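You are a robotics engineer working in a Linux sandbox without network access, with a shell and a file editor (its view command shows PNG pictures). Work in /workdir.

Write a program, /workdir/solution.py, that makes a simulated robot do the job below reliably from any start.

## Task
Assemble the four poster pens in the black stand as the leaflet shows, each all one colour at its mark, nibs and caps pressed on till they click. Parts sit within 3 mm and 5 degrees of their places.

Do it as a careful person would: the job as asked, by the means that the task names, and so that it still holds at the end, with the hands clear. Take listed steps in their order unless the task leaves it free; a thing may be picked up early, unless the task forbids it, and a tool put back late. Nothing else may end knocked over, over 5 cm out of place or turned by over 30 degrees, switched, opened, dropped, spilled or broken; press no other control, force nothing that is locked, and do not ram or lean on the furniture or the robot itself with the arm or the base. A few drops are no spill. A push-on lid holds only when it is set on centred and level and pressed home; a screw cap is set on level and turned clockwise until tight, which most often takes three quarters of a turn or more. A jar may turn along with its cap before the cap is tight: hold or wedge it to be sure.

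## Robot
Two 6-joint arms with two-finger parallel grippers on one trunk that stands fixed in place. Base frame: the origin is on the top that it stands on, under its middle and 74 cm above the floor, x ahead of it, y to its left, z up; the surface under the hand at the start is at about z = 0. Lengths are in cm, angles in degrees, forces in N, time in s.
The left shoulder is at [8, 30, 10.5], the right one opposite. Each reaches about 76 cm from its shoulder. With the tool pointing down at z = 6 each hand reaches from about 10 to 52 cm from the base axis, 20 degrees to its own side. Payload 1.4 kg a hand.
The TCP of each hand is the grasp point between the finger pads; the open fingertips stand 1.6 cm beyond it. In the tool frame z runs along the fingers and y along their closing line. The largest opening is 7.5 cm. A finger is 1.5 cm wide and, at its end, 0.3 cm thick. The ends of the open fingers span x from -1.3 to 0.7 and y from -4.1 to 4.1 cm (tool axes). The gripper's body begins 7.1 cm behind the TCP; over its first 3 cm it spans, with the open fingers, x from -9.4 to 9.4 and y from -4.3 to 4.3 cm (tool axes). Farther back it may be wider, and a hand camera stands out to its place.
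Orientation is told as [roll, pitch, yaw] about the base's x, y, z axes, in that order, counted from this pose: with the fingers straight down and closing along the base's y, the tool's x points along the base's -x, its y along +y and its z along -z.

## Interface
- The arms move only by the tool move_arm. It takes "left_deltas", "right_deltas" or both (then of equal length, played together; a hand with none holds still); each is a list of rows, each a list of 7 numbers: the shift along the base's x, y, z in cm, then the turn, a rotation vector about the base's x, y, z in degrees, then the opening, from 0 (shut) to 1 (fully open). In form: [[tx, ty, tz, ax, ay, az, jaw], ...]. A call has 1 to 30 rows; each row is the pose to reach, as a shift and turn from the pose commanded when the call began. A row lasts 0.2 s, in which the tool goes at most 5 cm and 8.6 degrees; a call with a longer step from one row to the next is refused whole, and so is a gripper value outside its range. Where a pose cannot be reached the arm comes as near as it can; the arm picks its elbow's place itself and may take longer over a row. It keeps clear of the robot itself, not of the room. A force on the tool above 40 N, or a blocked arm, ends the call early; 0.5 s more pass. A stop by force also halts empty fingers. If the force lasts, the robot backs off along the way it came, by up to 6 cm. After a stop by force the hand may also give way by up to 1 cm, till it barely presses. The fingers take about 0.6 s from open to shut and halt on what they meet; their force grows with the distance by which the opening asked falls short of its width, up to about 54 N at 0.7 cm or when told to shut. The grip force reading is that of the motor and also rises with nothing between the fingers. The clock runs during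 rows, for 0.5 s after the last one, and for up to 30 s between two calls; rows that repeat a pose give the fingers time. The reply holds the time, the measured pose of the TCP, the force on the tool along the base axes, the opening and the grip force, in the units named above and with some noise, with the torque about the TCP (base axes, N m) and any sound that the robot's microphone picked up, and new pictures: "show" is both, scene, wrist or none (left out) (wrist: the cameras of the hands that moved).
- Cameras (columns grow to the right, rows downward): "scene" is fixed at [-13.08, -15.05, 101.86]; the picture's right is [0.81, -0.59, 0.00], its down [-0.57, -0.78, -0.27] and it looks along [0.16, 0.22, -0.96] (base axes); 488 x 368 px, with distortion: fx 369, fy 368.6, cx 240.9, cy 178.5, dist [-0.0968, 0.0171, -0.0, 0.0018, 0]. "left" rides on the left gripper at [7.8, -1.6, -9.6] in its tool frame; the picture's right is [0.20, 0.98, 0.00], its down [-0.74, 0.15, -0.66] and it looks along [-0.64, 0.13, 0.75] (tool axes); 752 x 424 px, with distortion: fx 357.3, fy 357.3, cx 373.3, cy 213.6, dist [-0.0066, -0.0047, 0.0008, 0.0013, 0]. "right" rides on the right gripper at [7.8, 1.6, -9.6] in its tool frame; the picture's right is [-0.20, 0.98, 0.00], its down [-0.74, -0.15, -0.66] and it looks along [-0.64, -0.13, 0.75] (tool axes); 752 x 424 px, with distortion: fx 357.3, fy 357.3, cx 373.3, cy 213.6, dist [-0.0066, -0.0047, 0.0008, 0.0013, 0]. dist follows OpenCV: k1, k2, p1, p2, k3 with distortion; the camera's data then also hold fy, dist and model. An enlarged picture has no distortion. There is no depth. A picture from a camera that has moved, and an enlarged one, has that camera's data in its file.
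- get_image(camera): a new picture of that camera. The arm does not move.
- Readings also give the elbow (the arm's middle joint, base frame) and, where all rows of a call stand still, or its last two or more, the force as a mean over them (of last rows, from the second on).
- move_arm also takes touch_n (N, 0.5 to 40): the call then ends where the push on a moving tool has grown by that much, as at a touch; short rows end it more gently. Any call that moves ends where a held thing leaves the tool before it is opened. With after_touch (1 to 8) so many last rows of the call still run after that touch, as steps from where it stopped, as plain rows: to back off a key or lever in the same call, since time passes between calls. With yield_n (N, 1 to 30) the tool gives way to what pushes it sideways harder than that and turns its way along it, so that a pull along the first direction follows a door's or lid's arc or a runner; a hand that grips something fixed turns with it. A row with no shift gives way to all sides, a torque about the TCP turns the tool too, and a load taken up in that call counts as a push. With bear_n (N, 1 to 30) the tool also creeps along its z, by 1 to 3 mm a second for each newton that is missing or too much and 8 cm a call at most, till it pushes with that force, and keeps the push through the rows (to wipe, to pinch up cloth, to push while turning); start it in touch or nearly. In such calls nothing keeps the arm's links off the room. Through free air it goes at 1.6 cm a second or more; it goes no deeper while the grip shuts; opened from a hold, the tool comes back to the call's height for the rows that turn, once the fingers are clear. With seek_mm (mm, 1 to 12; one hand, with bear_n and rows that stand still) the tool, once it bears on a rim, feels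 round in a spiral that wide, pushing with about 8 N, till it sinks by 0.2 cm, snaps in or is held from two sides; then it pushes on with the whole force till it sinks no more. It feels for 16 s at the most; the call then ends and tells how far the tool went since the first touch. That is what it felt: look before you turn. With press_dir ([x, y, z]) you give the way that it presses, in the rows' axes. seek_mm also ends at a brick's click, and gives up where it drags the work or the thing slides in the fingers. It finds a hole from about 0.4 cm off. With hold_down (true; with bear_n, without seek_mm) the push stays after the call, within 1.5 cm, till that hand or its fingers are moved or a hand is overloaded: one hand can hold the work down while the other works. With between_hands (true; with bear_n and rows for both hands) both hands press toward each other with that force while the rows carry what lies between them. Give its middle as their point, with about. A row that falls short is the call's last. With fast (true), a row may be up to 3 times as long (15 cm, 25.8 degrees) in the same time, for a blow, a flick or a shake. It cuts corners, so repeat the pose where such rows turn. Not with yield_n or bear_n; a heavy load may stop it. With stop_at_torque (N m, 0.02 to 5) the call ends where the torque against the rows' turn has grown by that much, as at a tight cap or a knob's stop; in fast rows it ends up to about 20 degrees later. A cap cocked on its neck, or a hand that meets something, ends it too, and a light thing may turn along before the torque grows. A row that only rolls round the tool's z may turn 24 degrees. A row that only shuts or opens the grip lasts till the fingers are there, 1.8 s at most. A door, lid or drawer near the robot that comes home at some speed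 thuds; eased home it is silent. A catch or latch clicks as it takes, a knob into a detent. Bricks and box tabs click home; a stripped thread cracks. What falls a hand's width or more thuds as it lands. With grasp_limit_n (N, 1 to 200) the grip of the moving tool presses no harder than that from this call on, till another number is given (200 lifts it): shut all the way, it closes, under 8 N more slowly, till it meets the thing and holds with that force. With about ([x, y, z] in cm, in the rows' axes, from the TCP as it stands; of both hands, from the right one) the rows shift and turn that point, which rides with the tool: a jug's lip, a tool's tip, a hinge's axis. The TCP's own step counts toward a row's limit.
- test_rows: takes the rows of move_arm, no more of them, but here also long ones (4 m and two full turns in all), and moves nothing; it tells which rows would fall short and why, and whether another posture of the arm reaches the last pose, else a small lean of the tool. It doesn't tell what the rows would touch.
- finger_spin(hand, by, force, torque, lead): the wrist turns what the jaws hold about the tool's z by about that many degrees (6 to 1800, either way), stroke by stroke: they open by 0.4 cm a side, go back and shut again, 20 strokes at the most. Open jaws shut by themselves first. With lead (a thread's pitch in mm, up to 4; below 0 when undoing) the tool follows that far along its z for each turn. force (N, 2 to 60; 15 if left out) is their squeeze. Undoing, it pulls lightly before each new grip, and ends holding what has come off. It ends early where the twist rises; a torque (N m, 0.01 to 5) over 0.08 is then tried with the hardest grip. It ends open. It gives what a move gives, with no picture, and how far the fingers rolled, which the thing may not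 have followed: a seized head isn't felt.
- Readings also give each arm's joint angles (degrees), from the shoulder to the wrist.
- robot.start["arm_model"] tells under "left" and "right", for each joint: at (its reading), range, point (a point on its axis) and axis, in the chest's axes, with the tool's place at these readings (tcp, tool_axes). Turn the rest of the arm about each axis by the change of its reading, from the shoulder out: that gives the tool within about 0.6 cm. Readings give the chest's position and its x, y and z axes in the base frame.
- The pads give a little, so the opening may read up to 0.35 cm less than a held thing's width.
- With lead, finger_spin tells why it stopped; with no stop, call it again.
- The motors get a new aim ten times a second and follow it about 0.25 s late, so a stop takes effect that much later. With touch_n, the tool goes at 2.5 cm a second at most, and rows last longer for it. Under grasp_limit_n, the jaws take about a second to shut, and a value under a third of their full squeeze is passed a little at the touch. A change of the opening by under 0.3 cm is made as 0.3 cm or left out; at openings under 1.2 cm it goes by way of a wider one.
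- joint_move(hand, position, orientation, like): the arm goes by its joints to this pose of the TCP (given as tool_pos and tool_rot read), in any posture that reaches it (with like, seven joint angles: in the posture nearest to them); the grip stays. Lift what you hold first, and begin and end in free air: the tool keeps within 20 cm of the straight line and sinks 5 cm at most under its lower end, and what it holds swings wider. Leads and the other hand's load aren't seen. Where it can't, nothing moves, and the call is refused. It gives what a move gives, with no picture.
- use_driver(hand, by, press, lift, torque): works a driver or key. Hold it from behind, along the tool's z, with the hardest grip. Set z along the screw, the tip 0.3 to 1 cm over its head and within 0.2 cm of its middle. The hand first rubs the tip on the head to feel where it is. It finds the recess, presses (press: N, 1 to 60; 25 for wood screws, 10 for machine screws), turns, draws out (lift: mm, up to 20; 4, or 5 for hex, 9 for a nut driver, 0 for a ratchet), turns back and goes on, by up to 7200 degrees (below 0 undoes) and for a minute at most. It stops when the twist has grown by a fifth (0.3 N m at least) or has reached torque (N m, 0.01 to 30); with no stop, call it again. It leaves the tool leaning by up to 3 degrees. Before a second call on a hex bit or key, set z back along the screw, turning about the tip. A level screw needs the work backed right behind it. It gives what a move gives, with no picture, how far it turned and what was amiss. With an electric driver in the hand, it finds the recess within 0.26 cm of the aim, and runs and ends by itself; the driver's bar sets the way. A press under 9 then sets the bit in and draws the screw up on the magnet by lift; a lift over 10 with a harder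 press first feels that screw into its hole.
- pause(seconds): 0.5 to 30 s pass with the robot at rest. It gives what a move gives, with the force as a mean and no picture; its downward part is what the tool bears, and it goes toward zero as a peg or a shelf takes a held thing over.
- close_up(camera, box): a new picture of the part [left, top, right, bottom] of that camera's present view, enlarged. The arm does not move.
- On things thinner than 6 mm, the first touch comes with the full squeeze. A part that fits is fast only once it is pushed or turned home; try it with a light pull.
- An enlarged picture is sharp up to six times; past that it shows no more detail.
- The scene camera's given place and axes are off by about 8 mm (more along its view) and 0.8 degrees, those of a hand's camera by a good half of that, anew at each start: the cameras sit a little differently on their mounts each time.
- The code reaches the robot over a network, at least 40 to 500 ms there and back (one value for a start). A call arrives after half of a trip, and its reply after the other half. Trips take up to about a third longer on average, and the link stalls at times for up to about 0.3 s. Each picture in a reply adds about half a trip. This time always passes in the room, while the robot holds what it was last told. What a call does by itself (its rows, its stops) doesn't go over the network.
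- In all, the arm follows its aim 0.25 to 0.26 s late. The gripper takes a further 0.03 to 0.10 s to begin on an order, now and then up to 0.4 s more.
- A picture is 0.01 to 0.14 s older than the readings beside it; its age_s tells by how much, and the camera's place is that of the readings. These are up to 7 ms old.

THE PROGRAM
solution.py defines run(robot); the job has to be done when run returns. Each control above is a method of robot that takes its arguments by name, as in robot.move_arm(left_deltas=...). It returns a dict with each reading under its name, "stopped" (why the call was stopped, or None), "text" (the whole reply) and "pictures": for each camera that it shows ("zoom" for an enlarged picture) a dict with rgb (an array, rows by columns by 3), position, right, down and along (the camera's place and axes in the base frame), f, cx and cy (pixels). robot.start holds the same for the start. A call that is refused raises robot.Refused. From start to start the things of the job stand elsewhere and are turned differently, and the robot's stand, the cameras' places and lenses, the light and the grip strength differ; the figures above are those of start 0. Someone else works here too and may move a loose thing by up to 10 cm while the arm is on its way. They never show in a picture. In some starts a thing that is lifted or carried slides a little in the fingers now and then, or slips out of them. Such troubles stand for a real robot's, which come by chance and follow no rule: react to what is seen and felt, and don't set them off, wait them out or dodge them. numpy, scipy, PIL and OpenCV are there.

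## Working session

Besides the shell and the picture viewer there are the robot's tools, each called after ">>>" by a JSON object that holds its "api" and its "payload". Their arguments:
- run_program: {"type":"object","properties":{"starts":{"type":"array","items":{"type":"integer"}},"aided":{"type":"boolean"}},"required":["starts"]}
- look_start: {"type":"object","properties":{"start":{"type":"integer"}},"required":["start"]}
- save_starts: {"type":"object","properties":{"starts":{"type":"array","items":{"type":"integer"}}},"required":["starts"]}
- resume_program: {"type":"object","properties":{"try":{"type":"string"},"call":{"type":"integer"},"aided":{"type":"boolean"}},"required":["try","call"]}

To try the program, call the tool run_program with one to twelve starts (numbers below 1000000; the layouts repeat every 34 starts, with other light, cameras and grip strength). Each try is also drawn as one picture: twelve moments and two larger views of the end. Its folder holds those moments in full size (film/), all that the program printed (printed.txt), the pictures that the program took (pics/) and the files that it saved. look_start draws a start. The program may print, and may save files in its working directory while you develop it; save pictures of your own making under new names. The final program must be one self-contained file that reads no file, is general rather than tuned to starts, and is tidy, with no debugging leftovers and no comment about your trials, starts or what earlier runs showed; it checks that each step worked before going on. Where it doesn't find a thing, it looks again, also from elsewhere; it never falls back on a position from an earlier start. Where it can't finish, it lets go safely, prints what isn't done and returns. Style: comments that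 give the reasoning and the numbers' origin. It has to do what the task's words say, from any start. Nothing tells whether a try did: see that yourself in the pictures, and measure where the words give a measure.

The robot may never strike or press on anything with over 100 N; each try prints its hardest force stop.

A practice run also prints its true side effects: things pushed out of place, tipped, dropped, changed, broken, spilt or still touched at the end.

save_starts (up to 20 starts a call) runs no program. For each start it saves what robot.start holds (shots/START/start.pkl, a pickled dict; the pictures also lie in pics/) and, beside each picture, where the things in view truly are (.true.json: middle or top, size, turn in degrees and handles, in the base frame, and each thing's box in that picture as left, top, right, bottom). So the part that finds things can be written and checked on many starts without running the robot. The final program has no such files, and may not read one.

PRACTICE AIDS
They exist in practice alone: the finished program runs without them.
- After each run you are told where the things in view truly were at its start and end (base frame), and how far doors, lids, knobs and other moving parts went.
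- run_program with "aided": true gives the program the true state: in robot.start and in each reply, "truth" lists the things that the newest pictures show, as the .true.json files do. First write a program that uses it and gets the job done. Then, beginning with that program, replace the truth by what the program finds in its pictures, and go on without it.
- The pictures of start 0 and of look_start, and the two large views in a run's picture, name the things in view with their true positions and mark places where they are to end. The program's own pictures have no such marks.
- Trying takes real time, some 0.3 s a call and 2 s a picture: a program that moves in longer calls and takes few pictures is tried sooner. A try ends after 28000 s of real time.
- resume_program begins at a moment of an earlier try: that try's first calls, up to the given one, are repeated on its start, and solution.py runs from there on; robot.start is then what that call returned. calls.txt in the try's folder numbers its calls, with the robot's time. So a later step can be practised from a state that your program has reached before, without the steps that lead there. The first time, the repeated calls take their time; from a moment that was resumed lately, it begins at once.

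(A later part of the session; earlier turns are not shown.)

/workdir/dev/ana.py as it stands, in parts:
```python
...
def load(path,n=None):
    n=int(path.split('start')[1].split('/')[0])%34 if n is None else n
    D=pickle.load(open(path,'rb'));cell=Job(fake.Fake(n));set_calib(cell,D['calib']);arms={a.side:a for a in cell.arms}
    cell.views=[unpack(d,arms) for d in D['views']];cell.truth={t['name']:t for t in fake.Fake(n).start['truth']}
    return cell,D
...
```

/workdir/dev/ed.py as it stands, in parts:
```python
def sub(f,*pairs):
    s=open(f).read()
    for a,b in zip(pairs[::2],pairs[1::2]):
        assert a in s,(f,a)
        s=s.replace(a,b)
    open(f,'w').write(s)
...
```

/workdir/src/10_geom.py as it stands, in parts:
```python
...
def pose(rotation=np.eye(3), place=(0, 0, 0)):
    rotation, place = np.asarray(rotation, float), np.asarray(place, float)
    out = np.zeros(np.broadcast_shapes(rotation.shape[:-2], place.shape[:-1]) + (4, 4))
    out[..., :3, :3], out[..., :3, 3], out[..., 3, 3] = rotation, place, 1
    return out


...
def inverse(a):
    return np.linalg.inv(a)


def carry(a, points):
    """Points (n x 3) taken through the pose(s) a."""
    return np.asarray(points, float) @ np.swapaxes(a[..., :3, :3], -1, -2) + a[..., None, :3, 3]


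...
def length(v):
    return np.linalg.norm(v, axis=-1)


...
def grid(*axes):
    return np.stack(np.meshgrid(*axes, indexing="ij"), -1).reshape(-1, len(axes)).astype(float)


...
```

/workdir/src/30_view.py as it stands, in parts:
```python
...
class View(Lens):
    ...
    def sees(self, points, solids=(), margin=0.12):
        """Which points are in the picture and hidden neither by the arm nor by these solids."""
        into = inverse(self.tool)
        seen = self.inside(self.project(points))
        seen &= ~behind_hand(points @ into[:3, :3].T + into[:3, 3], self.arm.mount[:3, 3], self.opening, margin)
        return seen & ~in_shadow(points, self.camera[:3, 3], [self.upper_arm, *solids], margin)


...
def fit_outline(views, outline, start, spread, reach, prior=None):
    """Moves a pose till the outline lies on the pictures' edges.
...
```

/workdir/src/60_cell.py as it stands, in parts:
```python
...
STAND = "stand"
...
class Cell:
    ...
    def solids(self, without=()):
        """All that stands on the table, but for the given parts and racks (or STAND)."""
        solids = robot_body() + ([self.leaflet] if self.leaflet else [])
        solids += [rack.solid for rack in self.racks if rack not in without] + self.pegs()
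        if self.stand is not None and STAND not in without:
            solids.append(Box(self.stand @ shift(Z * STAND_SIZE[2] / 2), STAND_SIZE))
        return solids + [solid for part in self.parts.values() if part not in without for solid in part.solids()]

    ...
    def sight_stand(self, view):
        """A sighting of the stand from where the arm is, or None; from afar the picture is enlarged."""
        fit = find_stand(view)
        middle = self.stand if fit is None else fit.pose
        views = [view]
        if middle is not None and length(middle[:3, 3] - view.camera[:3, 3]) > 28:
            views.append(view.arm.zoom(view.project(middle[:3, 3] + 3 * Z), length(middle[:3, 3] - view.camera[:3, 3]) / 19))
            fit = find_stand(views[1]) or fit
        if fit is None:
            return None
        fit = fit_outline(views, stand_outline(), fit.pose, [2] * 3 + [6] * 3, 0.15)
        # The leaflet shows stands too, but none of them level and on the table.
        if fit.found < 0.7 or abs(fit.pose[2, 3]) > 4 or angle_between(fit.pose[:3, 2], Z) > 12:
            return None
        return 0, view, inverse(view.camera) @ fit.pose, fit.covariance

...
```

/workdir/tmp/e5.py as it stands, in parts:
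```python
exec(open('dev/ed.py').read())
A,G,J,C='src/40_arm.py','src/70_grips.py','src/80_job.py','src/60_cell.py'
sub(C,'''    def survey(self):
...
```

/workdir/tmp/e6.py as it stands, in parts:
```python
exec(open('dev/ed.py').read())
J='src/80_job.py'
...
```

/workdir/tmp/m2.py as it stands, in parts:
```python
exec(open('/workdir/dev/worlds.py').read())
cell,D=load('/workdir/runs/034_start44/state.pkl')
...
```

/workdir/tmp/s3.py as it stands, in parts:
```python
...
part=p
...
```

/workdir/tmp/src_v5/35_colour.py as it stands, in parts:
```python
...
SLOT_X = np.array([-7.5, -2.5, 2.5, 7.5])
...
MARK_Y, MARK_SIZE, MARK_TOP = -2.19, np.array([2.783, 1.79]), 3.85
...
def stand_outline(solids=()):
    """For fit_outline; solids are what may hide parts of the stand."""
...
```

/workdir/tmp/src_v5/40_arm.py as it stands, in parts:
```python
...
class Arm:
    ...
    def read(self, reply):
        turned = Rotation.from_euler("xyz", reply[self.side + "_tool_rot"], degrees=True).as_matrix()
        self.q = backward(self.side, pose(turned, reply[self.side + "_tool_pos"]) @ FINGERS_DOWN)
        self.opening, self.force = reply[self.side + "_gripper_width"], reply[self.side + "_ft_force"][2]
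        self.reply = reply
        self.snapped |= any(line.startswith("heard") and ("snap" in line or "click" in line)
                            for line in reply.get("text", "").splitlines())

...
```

```bash
cd /workdir && sed -n '586,612p' runs/034_start36/log.txt | cut -c1-190; echo ...; sed -n '676,700p' runs/034_start36/log.txt | cut -c1-190; echo; sed -n '298,325p' runs/034_start50/log.txt | cut -c1-190; cat dev/shots.py
```

```text
plan red cap  left lean 55 open 3.25 cost 2.55 3.31 [1.87 0.   2.4 ]
pick lean 55 open 3.25 cost 2.55
   miss (-5 14 -6) (5 -10 -13) (4 -7 -9) (-3 4 2)
grip 1.87 32.0 [-0.01  0.02  0.07]
   miss (0 8 23) (-4 7 7) (-1 0 -2)
anchor stand f0.00 n0 [-0. -0.  0.  0.  0.  0.]
target #71 red nib m0.63 f0.97 n147 [21.84 15.17  9.5 ] tilt 0.8
   moved [-0.01 -0.05  0.02  0.    0.22 -0.  ]
held #71 red cap m0.88 f0.89 n73 [22.38 15.31 15.6 ] tilt 1.2
   moved in hand [ 0.1  -0.01 -0.02  0.17 -1.28  0.  ] off [0.48 0.17 5.01]
   miss (22 6 -4) (16 7 3) (-2 -6 5)
target #72 red nib m0.80 f0.87 n154 [21.9  15.25  9.53] tilt 0.8
   moved [ 0.06  0.08  0.02  0.03 -0.08  0.  ]
held #72 red cap m0.85 f0.87 n75 [21.86 15.38 13.88] tilt 0.5
   moved in hand [ 0.    0.    0.    0.31 -0.14  0.  ] off [-0.09  0.16  3.28]
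   miss (-8 7 4) (-20 1 -28) (-16 13 -25)
blocked
   miss (11 12 -1) (-9 1 -33) (17 -7 9)
target #73 red nib m0.72 f0.87 n151 [21.9  15.29  9.51] tilt 0.7
   moved [-0.01  0.04 -0.02 -0.03 -0.02  0.  ]
held #73 red cap m0.87 f0.88 n75 [21.66 15.7  13.87] tilt 0.4
   moved in hand [ 0.03  0.02  0.    0.25 -0.42  0.  ] off [-0.28  0.43  3.28]
   miss (3 -3 -12) (-29 16 -30) (-25 22 -27)
blocked
   miss (7 4 -10) (-5 5 -19) (9 -1 -3)
target #74 red nib m0.75 f0.87 n158 [21.86 15.25  9.51] tilt 0.7
   moved [-0.04 -0.04  0.    0.03 -0.04 -0.  ]
...
   moved [-0.09 -0.11 -0.01  0.01 -0.03  0.  ]
doubt #83 red cap m0.72 f0.73 n74 [22.16 14.89 13.86] tilt 0.3
held #83 red cap m0.72 f0.73 n74 [22.16 14.89 13.86] tilt 0.3
   moved in hand [-0.02 -0.02  0.    0.04  0.18 -0.  ] off [ 0.28 -0.3   3.29]
   miss (-6 -12 2) (-11 9 -28) (-6 16 -26)
blocked
   miss (-7 -2 -15)
TROUBLE the red cap does not go in 
   miss (5 -7 12)
anchor stand f0.00 n0 [-0. -0.  0.  0.  0.  0.]
target #84 red nib m0.66 f0.93 n149 [21.89 15.31  9.49] tilt 0.9
   moved [ 0.05  0.1  -0.01  0.06  0.2  -0.  ]
held #84 red cap m0.88 f0.89 n71 [21.96 15.23 15.63] tilt 0.5
   moved in hand [ 0.03  0.01  0.    0.08 -0.54  0.  ] off [ 0.01 -0.05  5.06]
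   miss (1 -3 19) (7 8 3) (-5 -6 -4)
target #85 red nib m0.69 f0.87 n158 [21.93 15.31  9.52] tilt 0.9
   moved [ 0.04 -0.    0.03  0.05 -0.04  0.  ]
held #85 red cap m0.89 f0.91 n76 [21.93 15.55 13.96] tilt 0.3
   moved in hand [-0.02 -0.   -0.    0.18  0.31  0.  ] off [-0.06  0.27  3.36]
   miss (-11 0 -1) (-21 11 -29) (-9 15 -27)
blocked
   miss (4 3 13) (-20 6 -21) (-2 -10 1)
target #86 red nib m0.71 f0.91 n154 [21.94 15.33  9.5 ] tilt 0.8
   moved [ 0.01  0.02 -0.02 -0.02 -0.06  0.  ]
held #86 red cap m0.87 f0.88 n75 [21.87 15.8  13.94] tilt 0.2

plan blue barrel  left lean 13 open 3.10 cost 0.95 0.99 [ 1.02 -0.    8.4 ]
pick lean 13 open 3.10 cost 0.95
   miss (-15 -15 -10) (2 -7 4) (-3 -5 -8) (-7 7 11)
grip 1.73 29.0 [-0.05  0.07  0.11]
   miss (4 8 29) (5 6 0) (-4 10 1)
anchor stand f0.99 n72 [ 0.02 -0.06  0.05 -0.06 -0.16 -0.18]
anchor stand f0.99 n125 [-0.    0.    0.01 -0.01 -0.02  0.02]
held #37 blue barrel m0.86 f0.89 n188 [27.34 15.    5.46] tilt 0.6
   moved in hand [ 0.01 -0.02  0.01 -0.26  0.61 -0.  ] off [ 0.   -0.17  4.46]
   miss (-2 -2 -3) (0 -6 3) (-3 2 -4)
anchor stand f1.00 n49 [ 0.03 -0.03  0.01 -0.03 -0.    0.01]
held #38 blue barrel m0.88 f0.91 n189 [27.4  15.2   4.06] tilt 0.4
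   moved in hand [ 0.02  0.01 -0.03  0.04  0.06 -0.  ] off [0.06 0.02 3.06]
   miss (5 -11 7) (-8 -1 -14) (-10 4 -10) (-11 -1 -32) (-10 5 -33)
blocked
   miss (-8 -10 0) (-1 0 -17) (10 -6 6)
anchor stand f1.00 n46 [-0.07  0.06 -0.01 -0.04 -0.01  0.06]
held #39 blue barrel m0.90 f0.94 n188 [27.2  15.16  4.02] tilt 0.2
   moved in hand [-0.01  0.01  0.02  0.04 -0.05  0.  ] off [-0.13 -0.02  3.02]
   miss (0 2 -8) (-5 7 -7) (-7 7 -7) (-6 6 -37) (-4 13 -35)
blocked
   miss (8 -10 -5) (-20 11 -11) (-2 4 4)
anchor stand f1.00 n50 [ 0.02  0.03  0.01 -0.03 -0.01  0.08]
held #40 blue barrel m0.89 f0.92 n187 [27.29 15.08  4.  ] tilt 0.1
   moved in hand [-0.    0.01  0.01  0.11 -0.04  0.  ] off [-0.05 -0.09  3.  ]
   miss (4 0 3) (-4 -8 1) (-2 -5 -20) (-2 5 -34) (-3 6 -33)
blocked
   miss (-12 1 0) (8 4 -28) (12 4 20)
exec(open('/workdir/dev/ana.py').read())
r=sys.argv[1];p=glob.glob('/workdir/runs/%03d_*/state.pkl'%int(r))[0] if r.isdigit() else r
sel=None
if len(sys.argv)>2:
    sel=[]
    for t in sys.argv[2].split(','):
        a=t.split('-');sel+=range(int(a[0]),int(a[-1])+1)
n=len(sel) if sel else 99
shots(p,sel,*((4,.62) if n>6 else (3,.8) if n>4 else (2,1)))
```

```bash
cd /workdir && python3 dev/shots.py runs/034_start36/state.pkl 72,75,83,86 && cp tmp/a.png tmp/b.png && python3 dev/shots.py runs/034_start50/state.pkl 37-40; sed -n '325,392p' runs/034_start50/log.txt | grep -v "anchor\|held #\|^blocked" | cut -c1-150 | tail -32
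```

```text
   miss (6 -4 25) (-5 6 -7) (-1 -4 9)
   moved in hand [-0.01 -0.   -0.   -0.03  0.14 -0.  ] off [-0.09  0.13  2.93]
   miss (0 0 -1) (-8 11 -5) (-13 4 -14) (-9 14 -35) (-16 6 -36)
   miss (-1 -3 10) (-9 3 -24) (-1 3 -10)
   moved in hand [-0.02  0.    0.01  0.05  0.09 -0.  ] off [ 0.09 -0.14  3.16]
   miss (1 -1 -2) (2 4 -4) (-7 -6 -6) (-6 -2 -34) (-7 -2 -32)
   miss (-9 -3 -11) (-4 8 -11) (0 4 -4)
   moved in hand [-0.01 -0.   -0.02 -0.07  0.28 -0.  ] off [-0.02  0.05  3.08]
   miss (5 0 22) (3 5 -8) (0 4 -34) (0 5 -34)
   miss (-7 8 5) (8 1 -15) (10 -3 -12)
   moved in hand [-0.01  0.01 -0.    0.03  0.05 -0.  ] off [-0.2   0.04  3.17]
   miss (-6 -5 -6) (3 0 -5) (0 -2 -34) (-2 -1 -33)
   miss (1 3 7) (-9 11 -34) (6 2 -4)
   moved in hand [-0.03 -0.    0.03  0.05  0.03  0.  ] off [ 0.06 -0.08  3.11]
   miss (-9 2 4) (-3 -4 0) (8 -5 -7) (8 -6 -36) (9 -3 -35)
   miss (2 -8 3) (-11 4 -7) (11 -13 -12)
   moved in hand [ 0.   -0.   -0.02 -0.06  0.2  -0.  ] off [-0.21  0.27  3.15]
   miss (-5 8 -4) (3 -3 -5) (2 -1 -34) (2 0 -32)
   miss (-2 2 -7) (-2 2 -17) (2 -4 5)
   moved in hand [-0.03  0.    0.02  0.04  0.07  0.  ] off [-0.05 -0.08  3.01]
   miss (-2 -9 -3) (-1 -8 -3) (-12 -6 -18) (-9 -1 -33) (-9 -1 -32)
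   miss (6 -8 14) (-1 8 -22) (-3 -4 2)
   moved in hand [-0.03 -0.    0.01 -0.01  0.19 -0.  ] off [0.15 0.1  3.05]
   miss (4 -2 5) (4 5 -3) (8 22 -19) (0 9 -35) (3 15 -36)
   miss (12 -4 9)
TROUBLE the blue barrel does not go in 
   miss (-11 5 5)
   moved in hand [ 0.03  0.01 -0.11 -0.02  0.7   0.  ] off [ 0.37 -0.24  4.38]
   miss (30 -23 -2) (-3 -3 -1) (6 -1 -8) (-8 9 -16)
   moved in hand [-0.02 -0.    0.03 -0.03 -0.12  0.  ] off [ 0.08 -0.07  3.25]
   miss (-1 -7 6) (-1 -4 -1) (-1 -1 -30) (-2 2 -29)
   miss (-5 4 -20) (8 4 -16) (-4 8 6)
```

View /workdir/tmp/b.png

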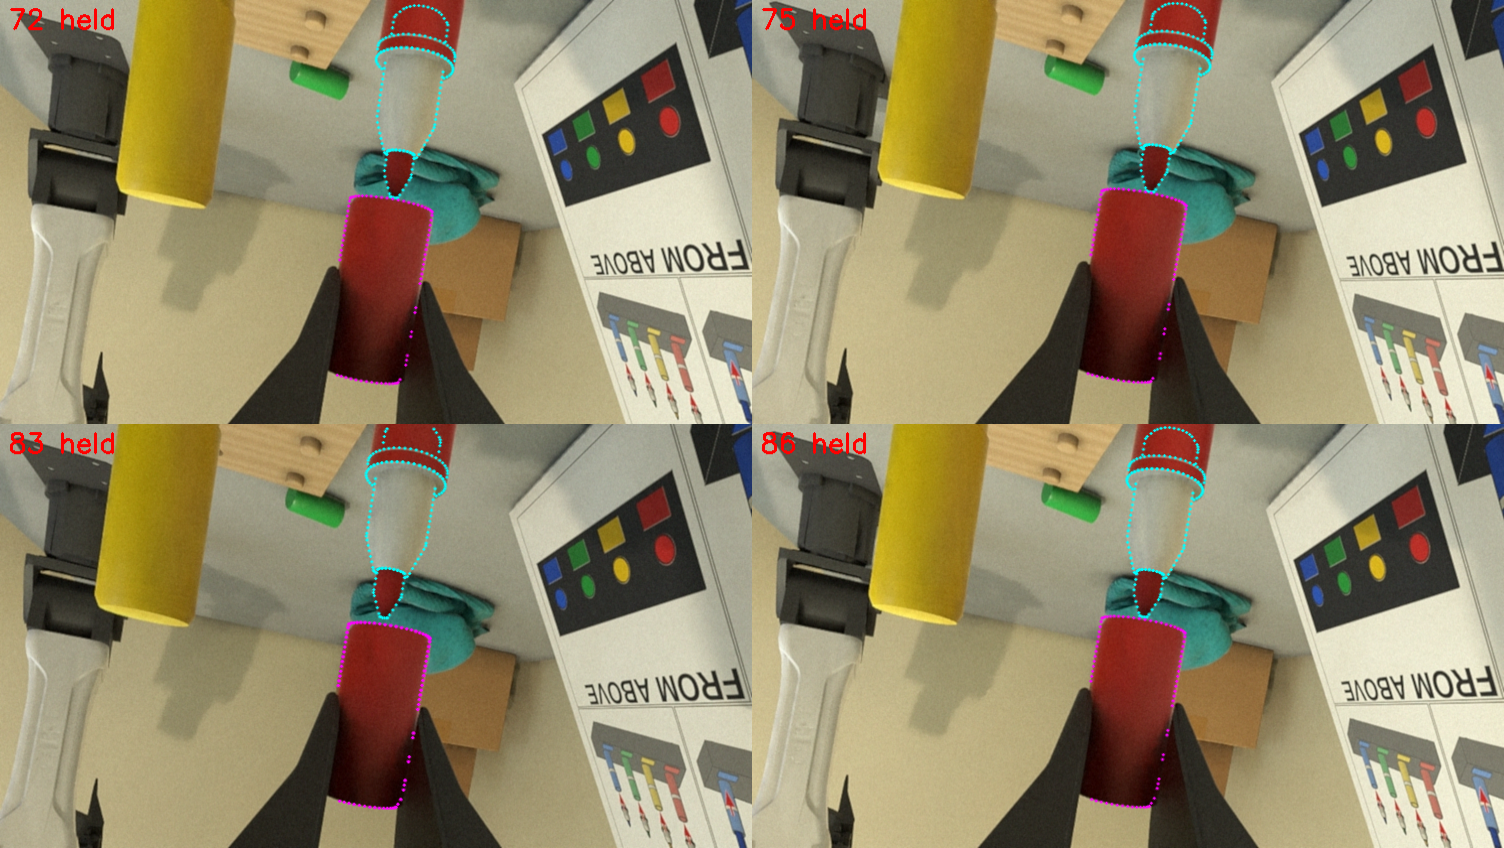

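View /workdir/tmp/a.png

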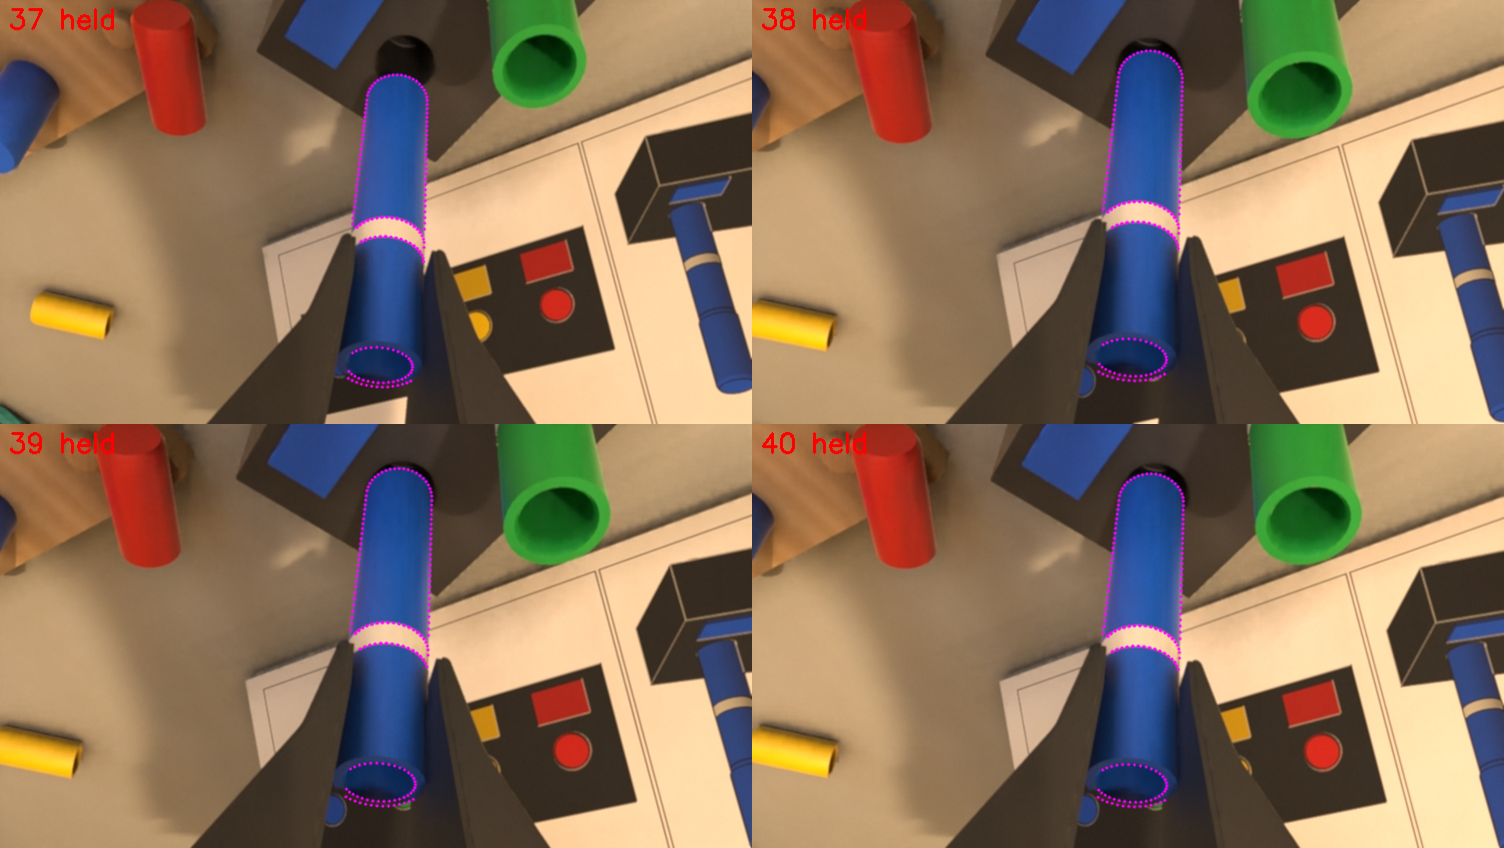

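```bash
cd /workdir && cat > tmp/h1.py <<'E'
import re,glob,pickle,numpy as np
for d in sorted(glob.glob('runs/03[124]_*/log.txt')):
    L=open(d).read().split('\n');S=None;hs=[];last=None
    for i,l in enumerate(L):
        if l.startswith('held #'): last=(int(l.split()[1][1:]),l.split()[3])
        if l.startswith('pick'): hs=[]
        if l=='blocked' and L[i-1].startswith('   miss'):
            m=[int(x.split()[2])/100 for x in re.findall(r'\(([^)]*)\)',L[i-1])]
            H=list(np.linspace(.1,-.55 if last[1]=='nib' else -.8,4));k=0;t=0;h=None
            for z in m:
                h=H[k]-z
                if abs(z)<.24: k+=1;t=0
                if k==4: h=None;break
            hs.append(h)
        if l.startswith('in ') and hs:
            S=S or pickle.load(open(d.replace('log.txt','state.pkl'),'rb'))['shots']
            P=[f[2] for f in S[last[0]][2] if f[0]=='held'][-1];ang=np.degrees(np.arccos(-P[:3,2]@P[:3,3]/np.linalg.norm(P[:3,3])))
            v=[h for h in hs if h is not None]
            print(d[5:17],last[1][:3],'ang %d'%ang,'n',len(hs),'h',np.round(np.median(v),2) if v else None,np.round(np.std(v),2) if v else '','pred %.2f'%(-np.median(v)*np.tan(np.radians(ang))) if v and ang<65 else '','ahead',l.split()[-1]);hs=[]
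E
python3 tmp/h1.py | sort -k2,2 -k4,4n
```

```text
034_start50/ bar ang 34 n 1 h -0.45 0.0 pred 0.31 ahead 0.02
034_start38/ bar ang 35 n 1 h -0.44 0.0 pred 0.31 ahead 0.05
032_start77/ bar ang 36 n 20 h -0.43 0.23 pred 0.32 ahead 0.16
034_start163 bar ang 36 n 5 h -0.43 0.02 pred 0.32 ahead 0.13
034_start36/ bar ang 36 n 1 h -0.42 0.0 pred 0.32 ahead 0.02
034_start50/ bar ang 36 n 13 h -0.44 0.13 pred 0.32 ahead 0.1
032_start116 bar ang 37 n 12 h -0.4 0.12 pred 0.30 ahead 0.04
034_start51/ cap ang 57 n 1 h -1.04 0.0 pred 1.65 ahead 0.41
034_start47/ cap ang 69 n 2 h -0.44 0.0  ahead 0.25
032_start116 cap ang 86 n 1 h -0.25 0.0  ahead -0.0
031_start61/ cap ang 99 n 1 h -0.23 0.0  ahead -0.47
031_start39/ cap ang 112 n 1 h 0.23 0.0  ahead -0.18
031_start74/ cor ang 36 n 1 h -0.75 0.0 pred 0.55 ahead 0.12
031_start39/ cor ang 39 n 1 h 0.08 0.0 pred -0.07 ahead 0.02
031_start61/ cor ang 39 n 6 h -0.05 0.12 pred 0.04 ahead -0.12
031_start95/ cor ang 41 n 4 h 0.52 0.05 pred -0.46 ahead -0.02
032_start89/ cor ang 46 n 1 h -0.25 0.0 pred 0.26 ahead -0.06
031_start82/ cor ang 47 n 1 h 0.07 0.0 pred -0.08 ahead 0.04
032_start129 cor ang 47 n 1 h 0.08 0.0 pred -0.09 ahead 0.04
032_start129 cor ang 48 n 1 h -0.09 0.0 pred 0.10 ahead -0.11
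034_start36/ cor ang 48 n 1 h 0.13 0.0 pred -0.15 ahead -0.07
031_start74/ cor ang 49 n 1 h -0.07 0.0 pred 0.08 ahead 0.01
034_start50/ cor ang 49 n 1 h 0.06 0.0 pred -0.07 ahead -0.02
032_start77/ nib ang 8 n 3 h -0.26 0.02 pred 0.04 ahead 0.0
034_start38/ nib ang 25 n 1 h -0.05 0.0 pred 0.03 ahead -0.03
034_start50/ nib ang 32 n 1 h -0.01 0.0 pred 0.01 ahead -0.01
032_start120 nib ang 35 n 4 h 0.06 0.01 pred -0.04 ahead -0.08
034_start50/ nib ang 40 n 1 h 0.09 0.0 pred -0.07 ahead 0.08
034_start38/ nib ang 43 n 1 h -0.04 0.0 pred 0.04 ahead -0.02
034_start142 nib ang 47 n 1 h -0.01 0.0 pred 0.01 ahead 0.06
034_start51/ nib ang 48 n 2 h -0.0 0.01 pred 0.00 ahead -0.04
032_start77/ nib ang 49 n 4 h 0.08 0.01 pred -0.09 ahead -0.04
032_start129 nib ang 80 n 2 h -0.04 0.01  ahead 0.09
034_start163 nib ang 92 n 6 h -0.03 0.04  ahead -0.04
031_start61/ nib ang 99 n 5 h -0.03 0.1  ahead -0.39
031_start95/ nib ang 99 n 5 h 0.41 0.03  ahead -0.27
031_start61/ nib ang 100 n 9 h -0.03 0.21  ahead -0.25
031_start95/ nib ang 100 n 5 h 0.42 0.05  ahead -0.28
034_start163 nib ang 101 n 1 h -0.16 0.0  ahead -0.41
031_start39/ nib ang 105 n 9 h 0.08 0.24  ahead -0.14
031_start39/ nib ang 118 n 2 h -0.13 0.01  ahead 0.12
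031_start61/ nib ang 118 n 1 h -0.27 0.0  ahead -0.32
```

```bash
cd /workdir && cat > tmp/h2.py <<'E'
import re,glob,pickle,numpy as np,collections
R=collections.defaultdict(list)
for d in sorted(glob.glob('runs/03[124]_*/log.txt')):
    L=open(d).read().split('\n');n=0
    for i,l in enumerate(L):
        if l.startswith('held #'): last=l.split()[3]
        if l.startswith('pick'): n=0;lean=int(l.split()[2])
        n+=l=='blocked'
        if l.startswith('in '):
            v=[np.array(x.split(),float) for x in re.findall(r'\[([^]]*)\]',l)];a=float(l.split()[-1])
            R[last,'top' if -10<lean<35 else 'side' if lean>35 else 'back'].append((a,np.sqrt(max(0,v[1][0]**2+v[1][1]**2-a*a)),v[1][2],n))
for k,v in sorted(R.items()):
    v=np.array(v);print(k,len(v),'ahead %.2f+-%.2f side rms %.2f z %.2f+-%.2f'%(v[:,0].mean(),v[:,0].std(),np.sqrt((v[:,1]**2).mean()),v[:,2].mean(),v[:,2].std()),'blocked',sorted(v[v[:,3]>0,3].astype(int).tolist()))
E
python3 tmp/h2.py; grep -n "HOLE\|STAND_SIZE =" src/45_calib.py src/35_colour.py src/55_find.py | head; grep -n "TROUBLE the.*barrel does" -A70 runs/034_start50/log.txt | grep "^[0-9]*-in " ; awk '/pick/{p=NR} /^blocked/{c++} c==1&&!s{s=p} END{print s}' runs/032_start77/log.txt
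```

```text
('barrel', 'top') 88 ahead 0.04+-0.04 side rms 0.05 z 0.11+-0.07 blocked [1, 1, 1, 5, 12, 13, 20]
('cap', 'back') 6 ahead 0.08+-0.13 side rms 0.17 z 0.29+-0.09 blocked []
('cap', 'side') 32 ahead -0.15+-0.12 side rms 0.11 z 0.24+-0.09 blocked [1, 1, 1, 2]
('cap', 'top') 42 ahead -0.00+-0.10 side rms 0.06 z 0.25+-0.09 blocked [1]
('core', 'side') 1 ahead -0.12+-0.00 side rms 0.17 z 6.72+-0.00 blocked []
('core', 'top') 87 ahead 0.01+-0.08 side rms 0.07 z 4.60+-0.72 blocked [1, 1, 1, 1, 1, 1, 1, 1, 1, 4, 6]
('nib', 'back') 5 ahead -0.02+-0.01 side rms 0.10 z 0.28+-0.03 blocked [1, 1, 3]
('nib', 'side') 37 ahead -0.18+-0.11 side rms 0.07 z 0.27+-0.10 blocked [1, 1, 2, 2, 5, 5, 5, 6, 9, 9]
('nib', 'top') 42 ahead 0.00+-0.05 side rms 0.03 z 0.26+-0.06 blocked [1, 1, 1, 2, 4, 4]
src/35_colour.py:92:STAND_SIZE = np.array([19.95, 7.16, 3.7])
src/35_colour.py:94:HOLE_Y, HOLE_RADIUS, HOLE_FLOOR = 0.41, 0.945, 1.0
src/35_colour.py:119:            pieces += [rectangle([x, MARK_Y, MARK_TOP], MARK_SIZE, 9), circle([x, HOLE_Y, STAND_SIZE[2]], HOLE_RADIUS, 24)]
src/35_colour.py:159:    black = np.vstack([grid([-5, 0, 5], [MARK_Y, HOLE_Y, 2.4], [0]), grid(SLOT_X, [HOLE_Y, 2.4], [0])])
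397-in [ 0.  0. -0.] [ 0.04 -0.11 -0.  ] 0.0 ahead 0.1
423-in [0. 0. 0.] [0.14 0.08 5.34] -0.2 ahead 0.16
449-in [ 0.  0. -0.] [0.07 0.1  4.  ] -0.3 ahead 0.05
258
```

```bash
cd /workdir && for r in 032_start77 032_start116 032_start120; do echo == $r; awk '/^pick/{p=NR;c=0} /^blocked/{c++; if(c==3) print p,NR}' runs/$r/log.txt; done; sed -n '252,400p' runs/032_start77/log.txt | grep -B1 "^blocked\|^in \|^plan\|^pick" | grep -v "^--\|^blocked" | cut -c1-140 | head -34
```

```text
== 032_start77
258 283
512 545
580 614
== 032_start116
195 220
== 032_start120
522 551
833 862
   off [0.   0.14 0.07]
plan blue barrel  left lean 13 open 3.10 cost 0.80 0.84 [1.02 0.   8.4 ]
   rested [-0.01 -0.01  0.02]
plan blue barrel  left lean 13 open 3.10 cost 0.93 1.00 [ 1.02 -0.    8.4 ]
pick lean 13 open 3.10 cost 0.93
   miss (0 10 15) (-3 2 -3) (-4 -6 -12) (-5 -5 -40) (-4 -3 -37)
   miss (3 -2 3) (-2 -5 0) (-5 -8 -10) (-4 -7 -39) (-2 -5 -36)
   miss (4 -2 1) (2 3 -6) (-3 -6 -22) (-4 -3 -36) (-7 2 -35)
   miss (0 0 8) (-2 1 3) (0 0 -12) (-1 1 -40) (-4 2 -38)
   miss (-2 7 -1) (-14 -8 -7) (-7 -11 -21) (-9 -10 -49) (-12 -7 -48)
   miss (3 -1 2) (10 -3 0) (7 -2 -12) (3 -1 -41) (1 1 -37)
   miss (3 -7 -3) (6 -2 -12) (6 -2 -41) (4 1 -39)
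   miss (-2 -3 -9) (-11 -15 -2) (-14 -17 -11) (-5 -23 -38) (-8 -18 -36)
   miss (-17 11 9) (7 4 5) (3 4 -12) (2 3 -40) (-1 6 -35)
   miss (6 0 -4) (1 -6 -12) (-1 -5 -41) (1 -5 -38)
   miss (9 -2 5) (2 -5 -7) (-3 -11 -29) (-3 -10 -27)
   miss (-3 -1 -4) (-6 -6 -10) (-6 -4 -38) (-5 -7 -37)
   miss (5 -1 -9) (0 -1 -5) (-4 -1 -10) (-3 -2 -39) (-2 -6 -34)
   miss (0 2 -9) (-3 -4 -3) (2 -4 -10) (4 -4 -39) (-3 2 -36)
   miss (5 -1 -5) (-3 -2 -6) (-8 -3 -19) (-8 -5 -41) (3 -13 -38)
   miss (-5 -4 -9) (-3 3 -2) (3 1 -10) (1 5 -37) (-4 7 -39)
   miss (7 -4 4) (-4 2 -6) (-7 -9 -12) (-5 -13 -41) (-6 -8 40)
   miss (0 9 2) (5 -4 6) (-2 -9 -12) (0 -8 -40) (4 -14 -35)
   miss (-17 1 -9) (0 -8 -5) (-8 7 -30) (-7 3 -8) (-8 2 -36) (-10 3 -33)
   miss (12 5 11) (4 -2 -9) (5 0 -42) (2 1 -40)
   miss (-10 -4 6) (6 7 14) (4 7 -7) (3 -2 -8) (2 2 -1) (-4 3 -4) (1 -1 8)
in [0.14 0.13 0.  ] [0.12 0.12 0.02] 0.7 ahead 0.16
```

```bash
cd /workdir && grep -n "red cap" runs/034_start36/log.txt | grep -v "^[0-9]*:held\|doubt\|^[0-9]*:plan.*None" | cut -c1-120 | head -24; grep -n "def way_round" -A32 src/55_find.py; sed -n 636,690p runs/034_start38/log.txt | cut -c1-150
```

```text
36:seen #1 red cap m0.66 f0.68 n90 [19.02 10.71  0.97] tilt 93.0
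38:seen #1 red cap m0.64 f0.68 n59 [22.73 11.12  0.89] tilt 64.0
40:seen #1 red cap m0.44 f0.45 n93 [19.16 10.98  2.75] tilt 115.6
43:   flip red cap 1 0.78 0.8 0.77 0.69 1.95
568:plan red cap rough left lean 90 open 5.30 cost 2.24 2.24 [ 0.2 -2.   0.8]
571:inspect #69 red cap m0.81 f0.89 n55 [18.83 10.67  1.08] tilt 88.7
573:plan red cap rough left lean 90 open 5.30 cost 2.96 2.96 [-0.1 -2.   0.8]
578:plan red cap  left lean 61 open 3.25 cost 2.05 3.01 [1.97 0.   2.21]
579:put down red cap [20.01 44.12  3.38] [-0.5   0.87  0.  ] 4.69 0.6
581:plan red cap  left lean 61 open 3.25 cost 2.04 2.99 [1.97 0.   2.21]
583:inspect #70 red cap m0.81 f0.83 n116 [20.03 44.04  3.45] tilt 88.2
585:   flip red cap 1 0.82 0.9 0.8 0.88 0
586:plan red cap  left lean 55 open 3.25 cost 2.55 3.31 [1.87 0.   2.4 ]
683:TROUBLE the red cap does not go in 
775:TROUBLE the red cap does not go in 
777:plan red cap  left lean 25 open 3.25 cost 0.54 0.85 [1.12 0.   3.01]
778:put down red cap [19.01 45.85  2.41] [0. 0. 1.] 2.21 0.6
876:plan red cap  left lean 25 open 3.25 cost 0.54 0.88 [1.12 0.   3.01]
878:inspect #109 red cap m0.73 f0.75 n118 [19.26 45.72  2.45] tilt 0.8
881:   flip red cap -1 0.87 0.73 0.85 0.72 3.0
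883:TROUBLE the red cap needs another grip 
885:plan red cap rough left lean -120 open 3.25 cost 2.49 4.49 [-1.62 -0.   -0.54]
889:inspect #110 red cap m0.95 f0.97 n116 [19.13 45.78  6.6 ] tilt 179.9
891:plan red cap rough left lean -120 open 3.25 cost 3.29 5.29 [-1.62  0.   -0.54]
209:def way_round(view, part, at, solids):
210-    """The evidence (1 will do) that a cap lies as at has it, and not end for end (negative).
211-
212-    Its outline is much the same from both ends. But its closed end is all of one shade, where a mouth
213-    has a rim; and the closed end lacks the quarter or so of the edges that a mouth would show."""
214-    if part.shape is not CAP or view.sees(CAP.hull(at), solids).mean() < 0.3:
215-        return 0
216-    sign = 1 if view.eye_in(at)[2] < CAP.length / 2 else -1
217-    mouth, closed = (fit_part([view], part, start, solids, reach=0.4) for start in (at, CAP.end_for_end(at))[::sign])
218-    end = mouth.pose if mouth.found > closed.found else CAP.end_for_end(closed.pose)
219-    rings = np.array([carry(end, circle(0 * Z, radius, 48)[0]) for radius in (0.84, 0.62)])
220-    seen, eye = view.sees(rings, solids, 0.1).all(0), view.eye_in(end)
221-    evidence = np.clip((mouth.found - closed.found + 0.12) / 0.15, -1, 1)
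222-    if seen.mean() > 0.55 and -unit(eye)[2] * view.f[0] / length(eye) > 11:  # the end is some pixels deep
223-        rim, inside = np.log(sample(view.smooth, view.project(rings[:, seen])).max(-1) + 10)
224-        evidence += np.clip((np.percentile(abs(rim - inside), 30) - 0.045) / 0.04, -1, 2)
225-        note("   contrast", np.percentile(abs(rim - inside), 30))
226-    else:
227-        evidence = min(evidence, 0)
228-    note("   flip", part.name, sign, mouth.found, closed.found, mouth.merit, closed.merit, evidence)
229-    return sign * evidence * ramp(max(mouth.merit, closed.merit), 0.5, 0.8)
230-
231-
232-def borne_out(views, view, part, at, solids):
233-    """The best merit of a find in pictures from other sides; a middling one if there are none.
234-
235-    One picture alone may pass a barrel off as a core, or put a part at the wrong distance."""
236-    axis = carry(at, np.linspace(part.shape.length, part.shape.sunk, 10)[:, None] * Z)
237-    views = [other for other in views if angle_between(other.camera[:3, 3] - axis[0], view.camera[:3, 3] - axis[0]) > 25
238-             and length(other.camera[:3, 3] - axis[0]) < 55 and other.sees(axis, solids).mean() > 0.6]
239-    merits = [fit_part([other], part, at, solids, [0.25] * 3 + [3] * 2, 0.5).merit for other in best_views(views, axis, solids, 3)]
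240-    return max(merits + [0.35 - 0.15 * len(merits)])
inspect #79 green cap m0.98 f0.99 n102 [ 23.29 -25.16   1.03] tilt 90.1
   rested [ 0.   -0.07 -0.05]
   contrast 0.03
   flip green cap -1 0.78 0.99 0.77 0.98 -0.98
plan green cap  left lean -59 open 3.25 cost 4.60 5.60 [-2.2   0.    2.29]
pick lean -59 open 3.25 cost 4.60
   miss (-1 -4 1) (-6 18 2) (6 -14 50) (-3 -8 7) (0 10 -37) (1 7 -25) (4 4 -25) (-7 5 -11)
grip 1.85 27.5 [-0.    0.1   0.14]
   miss (5 -3 43) (9 -17 37) (-9 0 -32)
anchor stand f0.80 n64 [-0.02  0.01 -0.06 -0.02  0.02  0.14]
doubt #80 green nib m0.00 f0.54 n54 [23.76 14.38  9.55] tilt 0.5
target #80 green nib m0.00 f0.54 n54 [23.76 14.38  9.55] tilt 0.5
   moved [-0.29 -0.12 -0.    0.41 -0.46  0.  ]
TROUBLE the place for the green cap is not where it was 
   miss (7 -7 16)
TROUBLE the stand is nowhere to be seen 
plan green cap  left lean -59 open 3.25 cost 2.99 3.93 [-2.2   0.    2.29]
put down green cap [30.73 48.51  0.98] [-0.87 -0.5   0.  ] 5.97 0.6
   miss (15 16 10) (2 14 14) (4 10 -16) (-8 -2 0) (-1 3 -10) (-10 -5 -31) (14 17 38) (-3 11 15)
TROUBLE the stand is nowhere to be seen 
stand moved [-0.1   0.01  0.    0.    0.    0.31]
plan green cap  left lean -59 open 3.25 cost 2.99 4.26 [-2.2   0.    2.29]
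anchor rack f1.00 n8 [-0.09  0.05  0.07 -0.03  0.04 -0.08]
anchor stand f0.00 n0 [-0.  0.  0.  0.  0.  0.]
inspect #81 green cap m0.88 f0.89 n118 [30.59 48.63  1.16] tilt 89.5
   rested [ 0.23  0.19 -0.19]
   contrast 0.01
   flip green cap -1 0.62 0.89 0.6 0.88 -1.86
plan green cap  left lean -59 open 3.25 cost 3.02 4.12 [-2.2   0.    2.29]
pick lean -59 open 3.25 cost 3.02
   miss (-10 6 -1) (-3 -21 7) (9 2 -9) (0 -2 6)
grip 1.82 26.9 [-0.   -0.06  0.15]
   miss (7 13 34)
  TEXT stopped in row 3 (left hand): the held thing left the tool; the commanded pose is now the measured one
STOP [] stopped in row 3 (left hand): the held thing left the tool; the commanded pose is now the measured one [ 41.03 -15.62 138.42  24.14  -4.84 -11
TROUBLE the left arm was stopped 
lost green cap [28.12 47.29  4.01]
resync [-0.08  0.07 -0.28  0.45  0.21 -0.68]
seen #82 green cap m0.94 f0.96 n144 [30.81 48.99  1.11] tilt 90.7
   score 1.29
seen #82 green cap m0.92 f0.94 n144 [30.81 49.01  1.2 ] tilt 91.4
   score 1.27
seen #82 green cap m0.88 f0.89 n118 [27.32 46.71  0.17] tilt 81.9
   score 1.23
   flip green cap 1 0.96 0.81 0.94 0.8 0
seen #83 green cap m0.95 f0.96 n118 [31.25 49.02  0.9 ] tilt 95.5
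   score 1.87
seen #83 green cap m0.71 f0.72 n146 [27.93 47.2   0.5 ] tilt 87.0
   score 1.62
seen #83 green cap m0.66 f0.67 n144 [27.89 47.21  0.35] tilt 82.2
   score 1.59
   contrast 0.02
   flip green cap -1 0.72 0.96 0.71 0.95 -1.52
plan green cap  left lean -65 open 3.25 cost 4.66 6.06 [-2.49  0.    2.03]
anchor rack f1.00 n2 [-0.12  0.    0.05  0.02  0.04  0.04]
```

```bash
cd /workdir && sed -n 88,182p src/35_colour.py
```

```text
# The stand. Its frame lies on the table under its middle, x along the row, the marks towards -y.
# The measures come from enlarged pictures of it.
# ------------------------------------------------------------------------------------------------

STAND_SIZE = np.array([19.95, 7.16, 3.7])
SLOT_X = np.array([-7.5, -2.5, 2.5, 7.5])
HOLE_Y, HOLE_RADIUS, HOLE_FLOOR = 0.41, 0.945, 1.0
MARK_Y, MARK_SIZE, MARK_TOP = -2.19, np.array([2.783, 1.79]), 3.85


def rectangle(middle, size, count):
    """Points along a level rectangle's sides, with tangents and outward directions."""
    outward = np.repeat([X, Y, -X, -Y], count, 0)
    tangents = np.cross(Z, outward)
    lengthwise = np.tile(np.linspace(-0.88, 0.88, count), 4)[:, None]
    return middle + (outward + lengthwise * tangents) * np.r_[np.asarray(size) / 2, 0], tangents, outward


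def circle(middle, radius, count):
    angles = 2 * np.pi * np.arange(count) / count
    outward = np.c_[np.cos(angles), np.sin(angles), np.zeros(count)]
    return middle + radius * outward, np.cross(Z, outward), outward


def stand_outline(solids=()):
    """For fit_outline; solids are what may hide parts of the stand."""

    def outline(view, at):
        eye = view.eye_in(at)
        pieces, kinds = [], []
        for colour, x in enumerate(SLOT_X):
            pieces += [rectangle([x, MARK_Y, MARK_TOP], MARK_SIZE, 9), circle([x, HOLE_Y, STAND_SIZE[2]], HOLE_RADIUS, 24)]
            kinds += [colour] * 36 + [-1] * 24
        points, tangents, outward = rectangle([0, 0, STAND_SIZE[2]], STAND_SIZE[:2], 24)
        points[((eye - points) * outward).sum(1) > 0, 2] = 0
        pieces.append((points, tangents, outward))
        points, tangents, outward = (np.vstack(part) for part in zip(*pieces))
        seen = view.sees(carry(at, points), solids, 0.15)
        kinds = np.array(kinds + [-1] * 96)[seen]

        def suits(inner, outer):
            rows = np.arange(len(kinds))
            own = colour_shares(inner, view.white)[rows, :, kinds] * ramp(inner.max(-1) / (outer.max(-1) + 1), 1, 1.3)
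            return np.where(kinds[:, None] >= 0, own, brighter_outside(inner, outer))

        return points[seen], tangents[seen], outward[seen], suits

    return outline


def blobs(view, least=25):
    """For each colour, the middles and areas of its patches in the picture."""
    found = []
    for colour in range(4):
        _, _, stats, middles = cv2.connectedComponentsWithStats((shares_of(view)[..., colour] > 0.5).astype(np.uint8))
        big = [k for k in np.argsort(-stats[:, 4]) if k and stats[k, 4] >= least][:12]
        found.append(middles[big])
    return found


def on_plane(view, px, height):
    """The points at this height that lie behind these pixels (the slight distortion is ignored)."""
    rays = np.c_[(px - view.centre) / view.f, np.ones(len(px))] @ view.camera[:3, :3].T
    eye = view.camera[:3, 3]
    return eye + rays * ((height - eye[2]) / np.minimum(rays[:, 2], -1e-3))[:, None]


def find_stand(view):
    """Looks for the stand anywhere in a picture, even before the arm is calibrated."""
    spots = [on_plane(view, px, MARK_TOP) for px in blobs(view)]
    on_mark = np.vstack([grid([x - 0.9, x, x + 0.9], [MARK_Y - 0.4, MARK_Y + 0.4], [0]) for x in SLOT_X])
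    black = np.vstack([grid([-5, 0, 5], [MARK_Y, HOLE_Y, 2.4], [0]), grid(SLOT_X, [HOLE_Y, 2.4], [0])])
    grey = np.median(view.smooth.max(-1))
    best, best_score = None, 0.6
    for i, j in itertools.combinations(range(4), 2):
        for a, b in itertools.product(spots[i], spots[j]):
            # An arm that is 2 cm off in height makes things look up to a fifth larger or smaller.
            scale = length(b - a) / (SLOT_X[j] - SLOT_X[i])
            if not 0.78 < scale < 1.3:
                continue
            heading = turn(2, np.degrees(np.arctan2(*(b - a)[1::-1])))
            places = carry(shift(a) @ heading, scale * (np.vstack([on_mark, black]) - [SLOT_X[i], MARK_Y, 0]))
            seen, px = view.sees(places), view.project(places)
            match = sample(shares_of(view), px[:24])[np.arange(24), np.repeat(range(4), 6)] * seen[:24]
            dark = ramp(sample(view.smooth, px[24:]).max(-1) / grey, 1.0, 0.8)[seen[24:]]
            score = match.sum() / max(seen[:24].sum(), 20) * dark.sum() / max(len(dark), 8)
            if score > best_score:
                # Undo the scale by sliding the stand along the line of sight.
                eye, middle = view.camera[:3, 3], carry(shift(a) @ heading, [[-scale * SLOT_X[i], -scale * MARK_Y, 0]])[0]
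                best, best_score = shift(eye + (middle - eye) / scale - MARK_TOP * Z) @ heading, score
    if best is None:
        return None
    fit = fit_outline([view], stand_outline(), best, [1.5] * 3 + [5] * 3, 0.7)
    return fit if fit.found > 0.5 and fit.count > 120 else None
```

```bash
cd /workdir && python3 - <<'E'
exec(open('dev/ed.py').read())
sub('src/60_cell.py','''        fit = fit_outline(views, stand_outline(), fit.pose, [2] * 3 + [6] * 3, 0.15)
''','''        pens = [solid for part in self.parts.values() if part.fitted for solid in part.solids(fit.pose @ inverse(self.stand) @ part.pose)]
        fit = fit_outline(views, stand_outline(pens), fit.pose, [2] * 3 + [6] * 3, 0.15)
''')
E
cat > tmp/f1.py <<'E'
exec(open('/workdir/dev/worlds.py').read())
cell,D=load('/workdir/runs/034_start38/state.pkl')
src=''.join(open(f).read() for f in ['/workdir/src/35_colour.py']);src=src[src.index('def find_stand'):]
for name,a,b in (('f2','0.4','0.35'),): exec(src.replace('def find_stand','def '+name).replace('None, 0.6','None, '+a).replace('fit.found > 0.5','fit.found > '+b))
pens=[s for p in cell.parts.values() for s in p.solids()]
print(len(cell.views))
for v in cell.views[-18:]:
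    r=[]
    for f in (find_stand,f2):
        fit=f(v)
        if fit is None: r.append('-');continue
        g=fit_outline([v],stand_outline(pens),fit.pose,[2]*3+[6]*3,.15)
        r.append('%.2f %.2f d%.1f'%(fit.found,g.found,length(g.pose[:3,3]-cell.stand[:3,3])))
    a=fit_outline([v],stand_outline(cell.solids([STAND])),cell.stand,np.array([.5,.5,.4,.8,.8,1]),.7)
    print(r,'anchor %.2f %d'%(a.found,a.count),v.sees(carry(cell.stand,grid(SLOT_X,[MARK_Y],[4])),pens).sum())
E
python3 tmp/f1.py
```

```text
39
['-', '-'] anchor 0.99 98 1
['-', '-'] anchor 0.74 123 2
['0.66 0.88 d0.1', '0.66 0.88 d0.1'] anchor 0.88 222 4
['0.68 0.84 d0.6', '0.68 0.84 d0.6'] anchor 0.81 249 4
['-', '-'] anchor 0.66 120 1
['-', '-'] anchor 0.80 181 2
['-', '0.78 0.92 d0.2'] anchor 0.91 127 1
['-', '0.58 0.89 d0.3'] anchor 0.91 116 1
['0.67 0.98 d0.1', '0.67 0.98 d0.1'] anchor 0.98 169 2
['-', '-'] anchor 0.67 192 2
['0.72 0.84 d0.2', '0.72 0.84 d0.2'] anchor 0.84 201 3
['-', '-'] anchor 0.88 119 3
['0.68 0.82 d0.8', '0.68 0.82 d0.8'] anchor 0.78 212 4
['0.66 0.88 d0.2', '0.66 0.88 d0.2'] anchor 0.89 223 4
['-', '0.54 0.87 d0.3'] anchor 0.87 182 2
['0.77 0.88 d0.2', '0.77 0.88 d0.2'] anchor 0.88 216 3
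['-', '-'] anchor 0.00 0 0
['-', '-'] anchor 0.00 0 0
```

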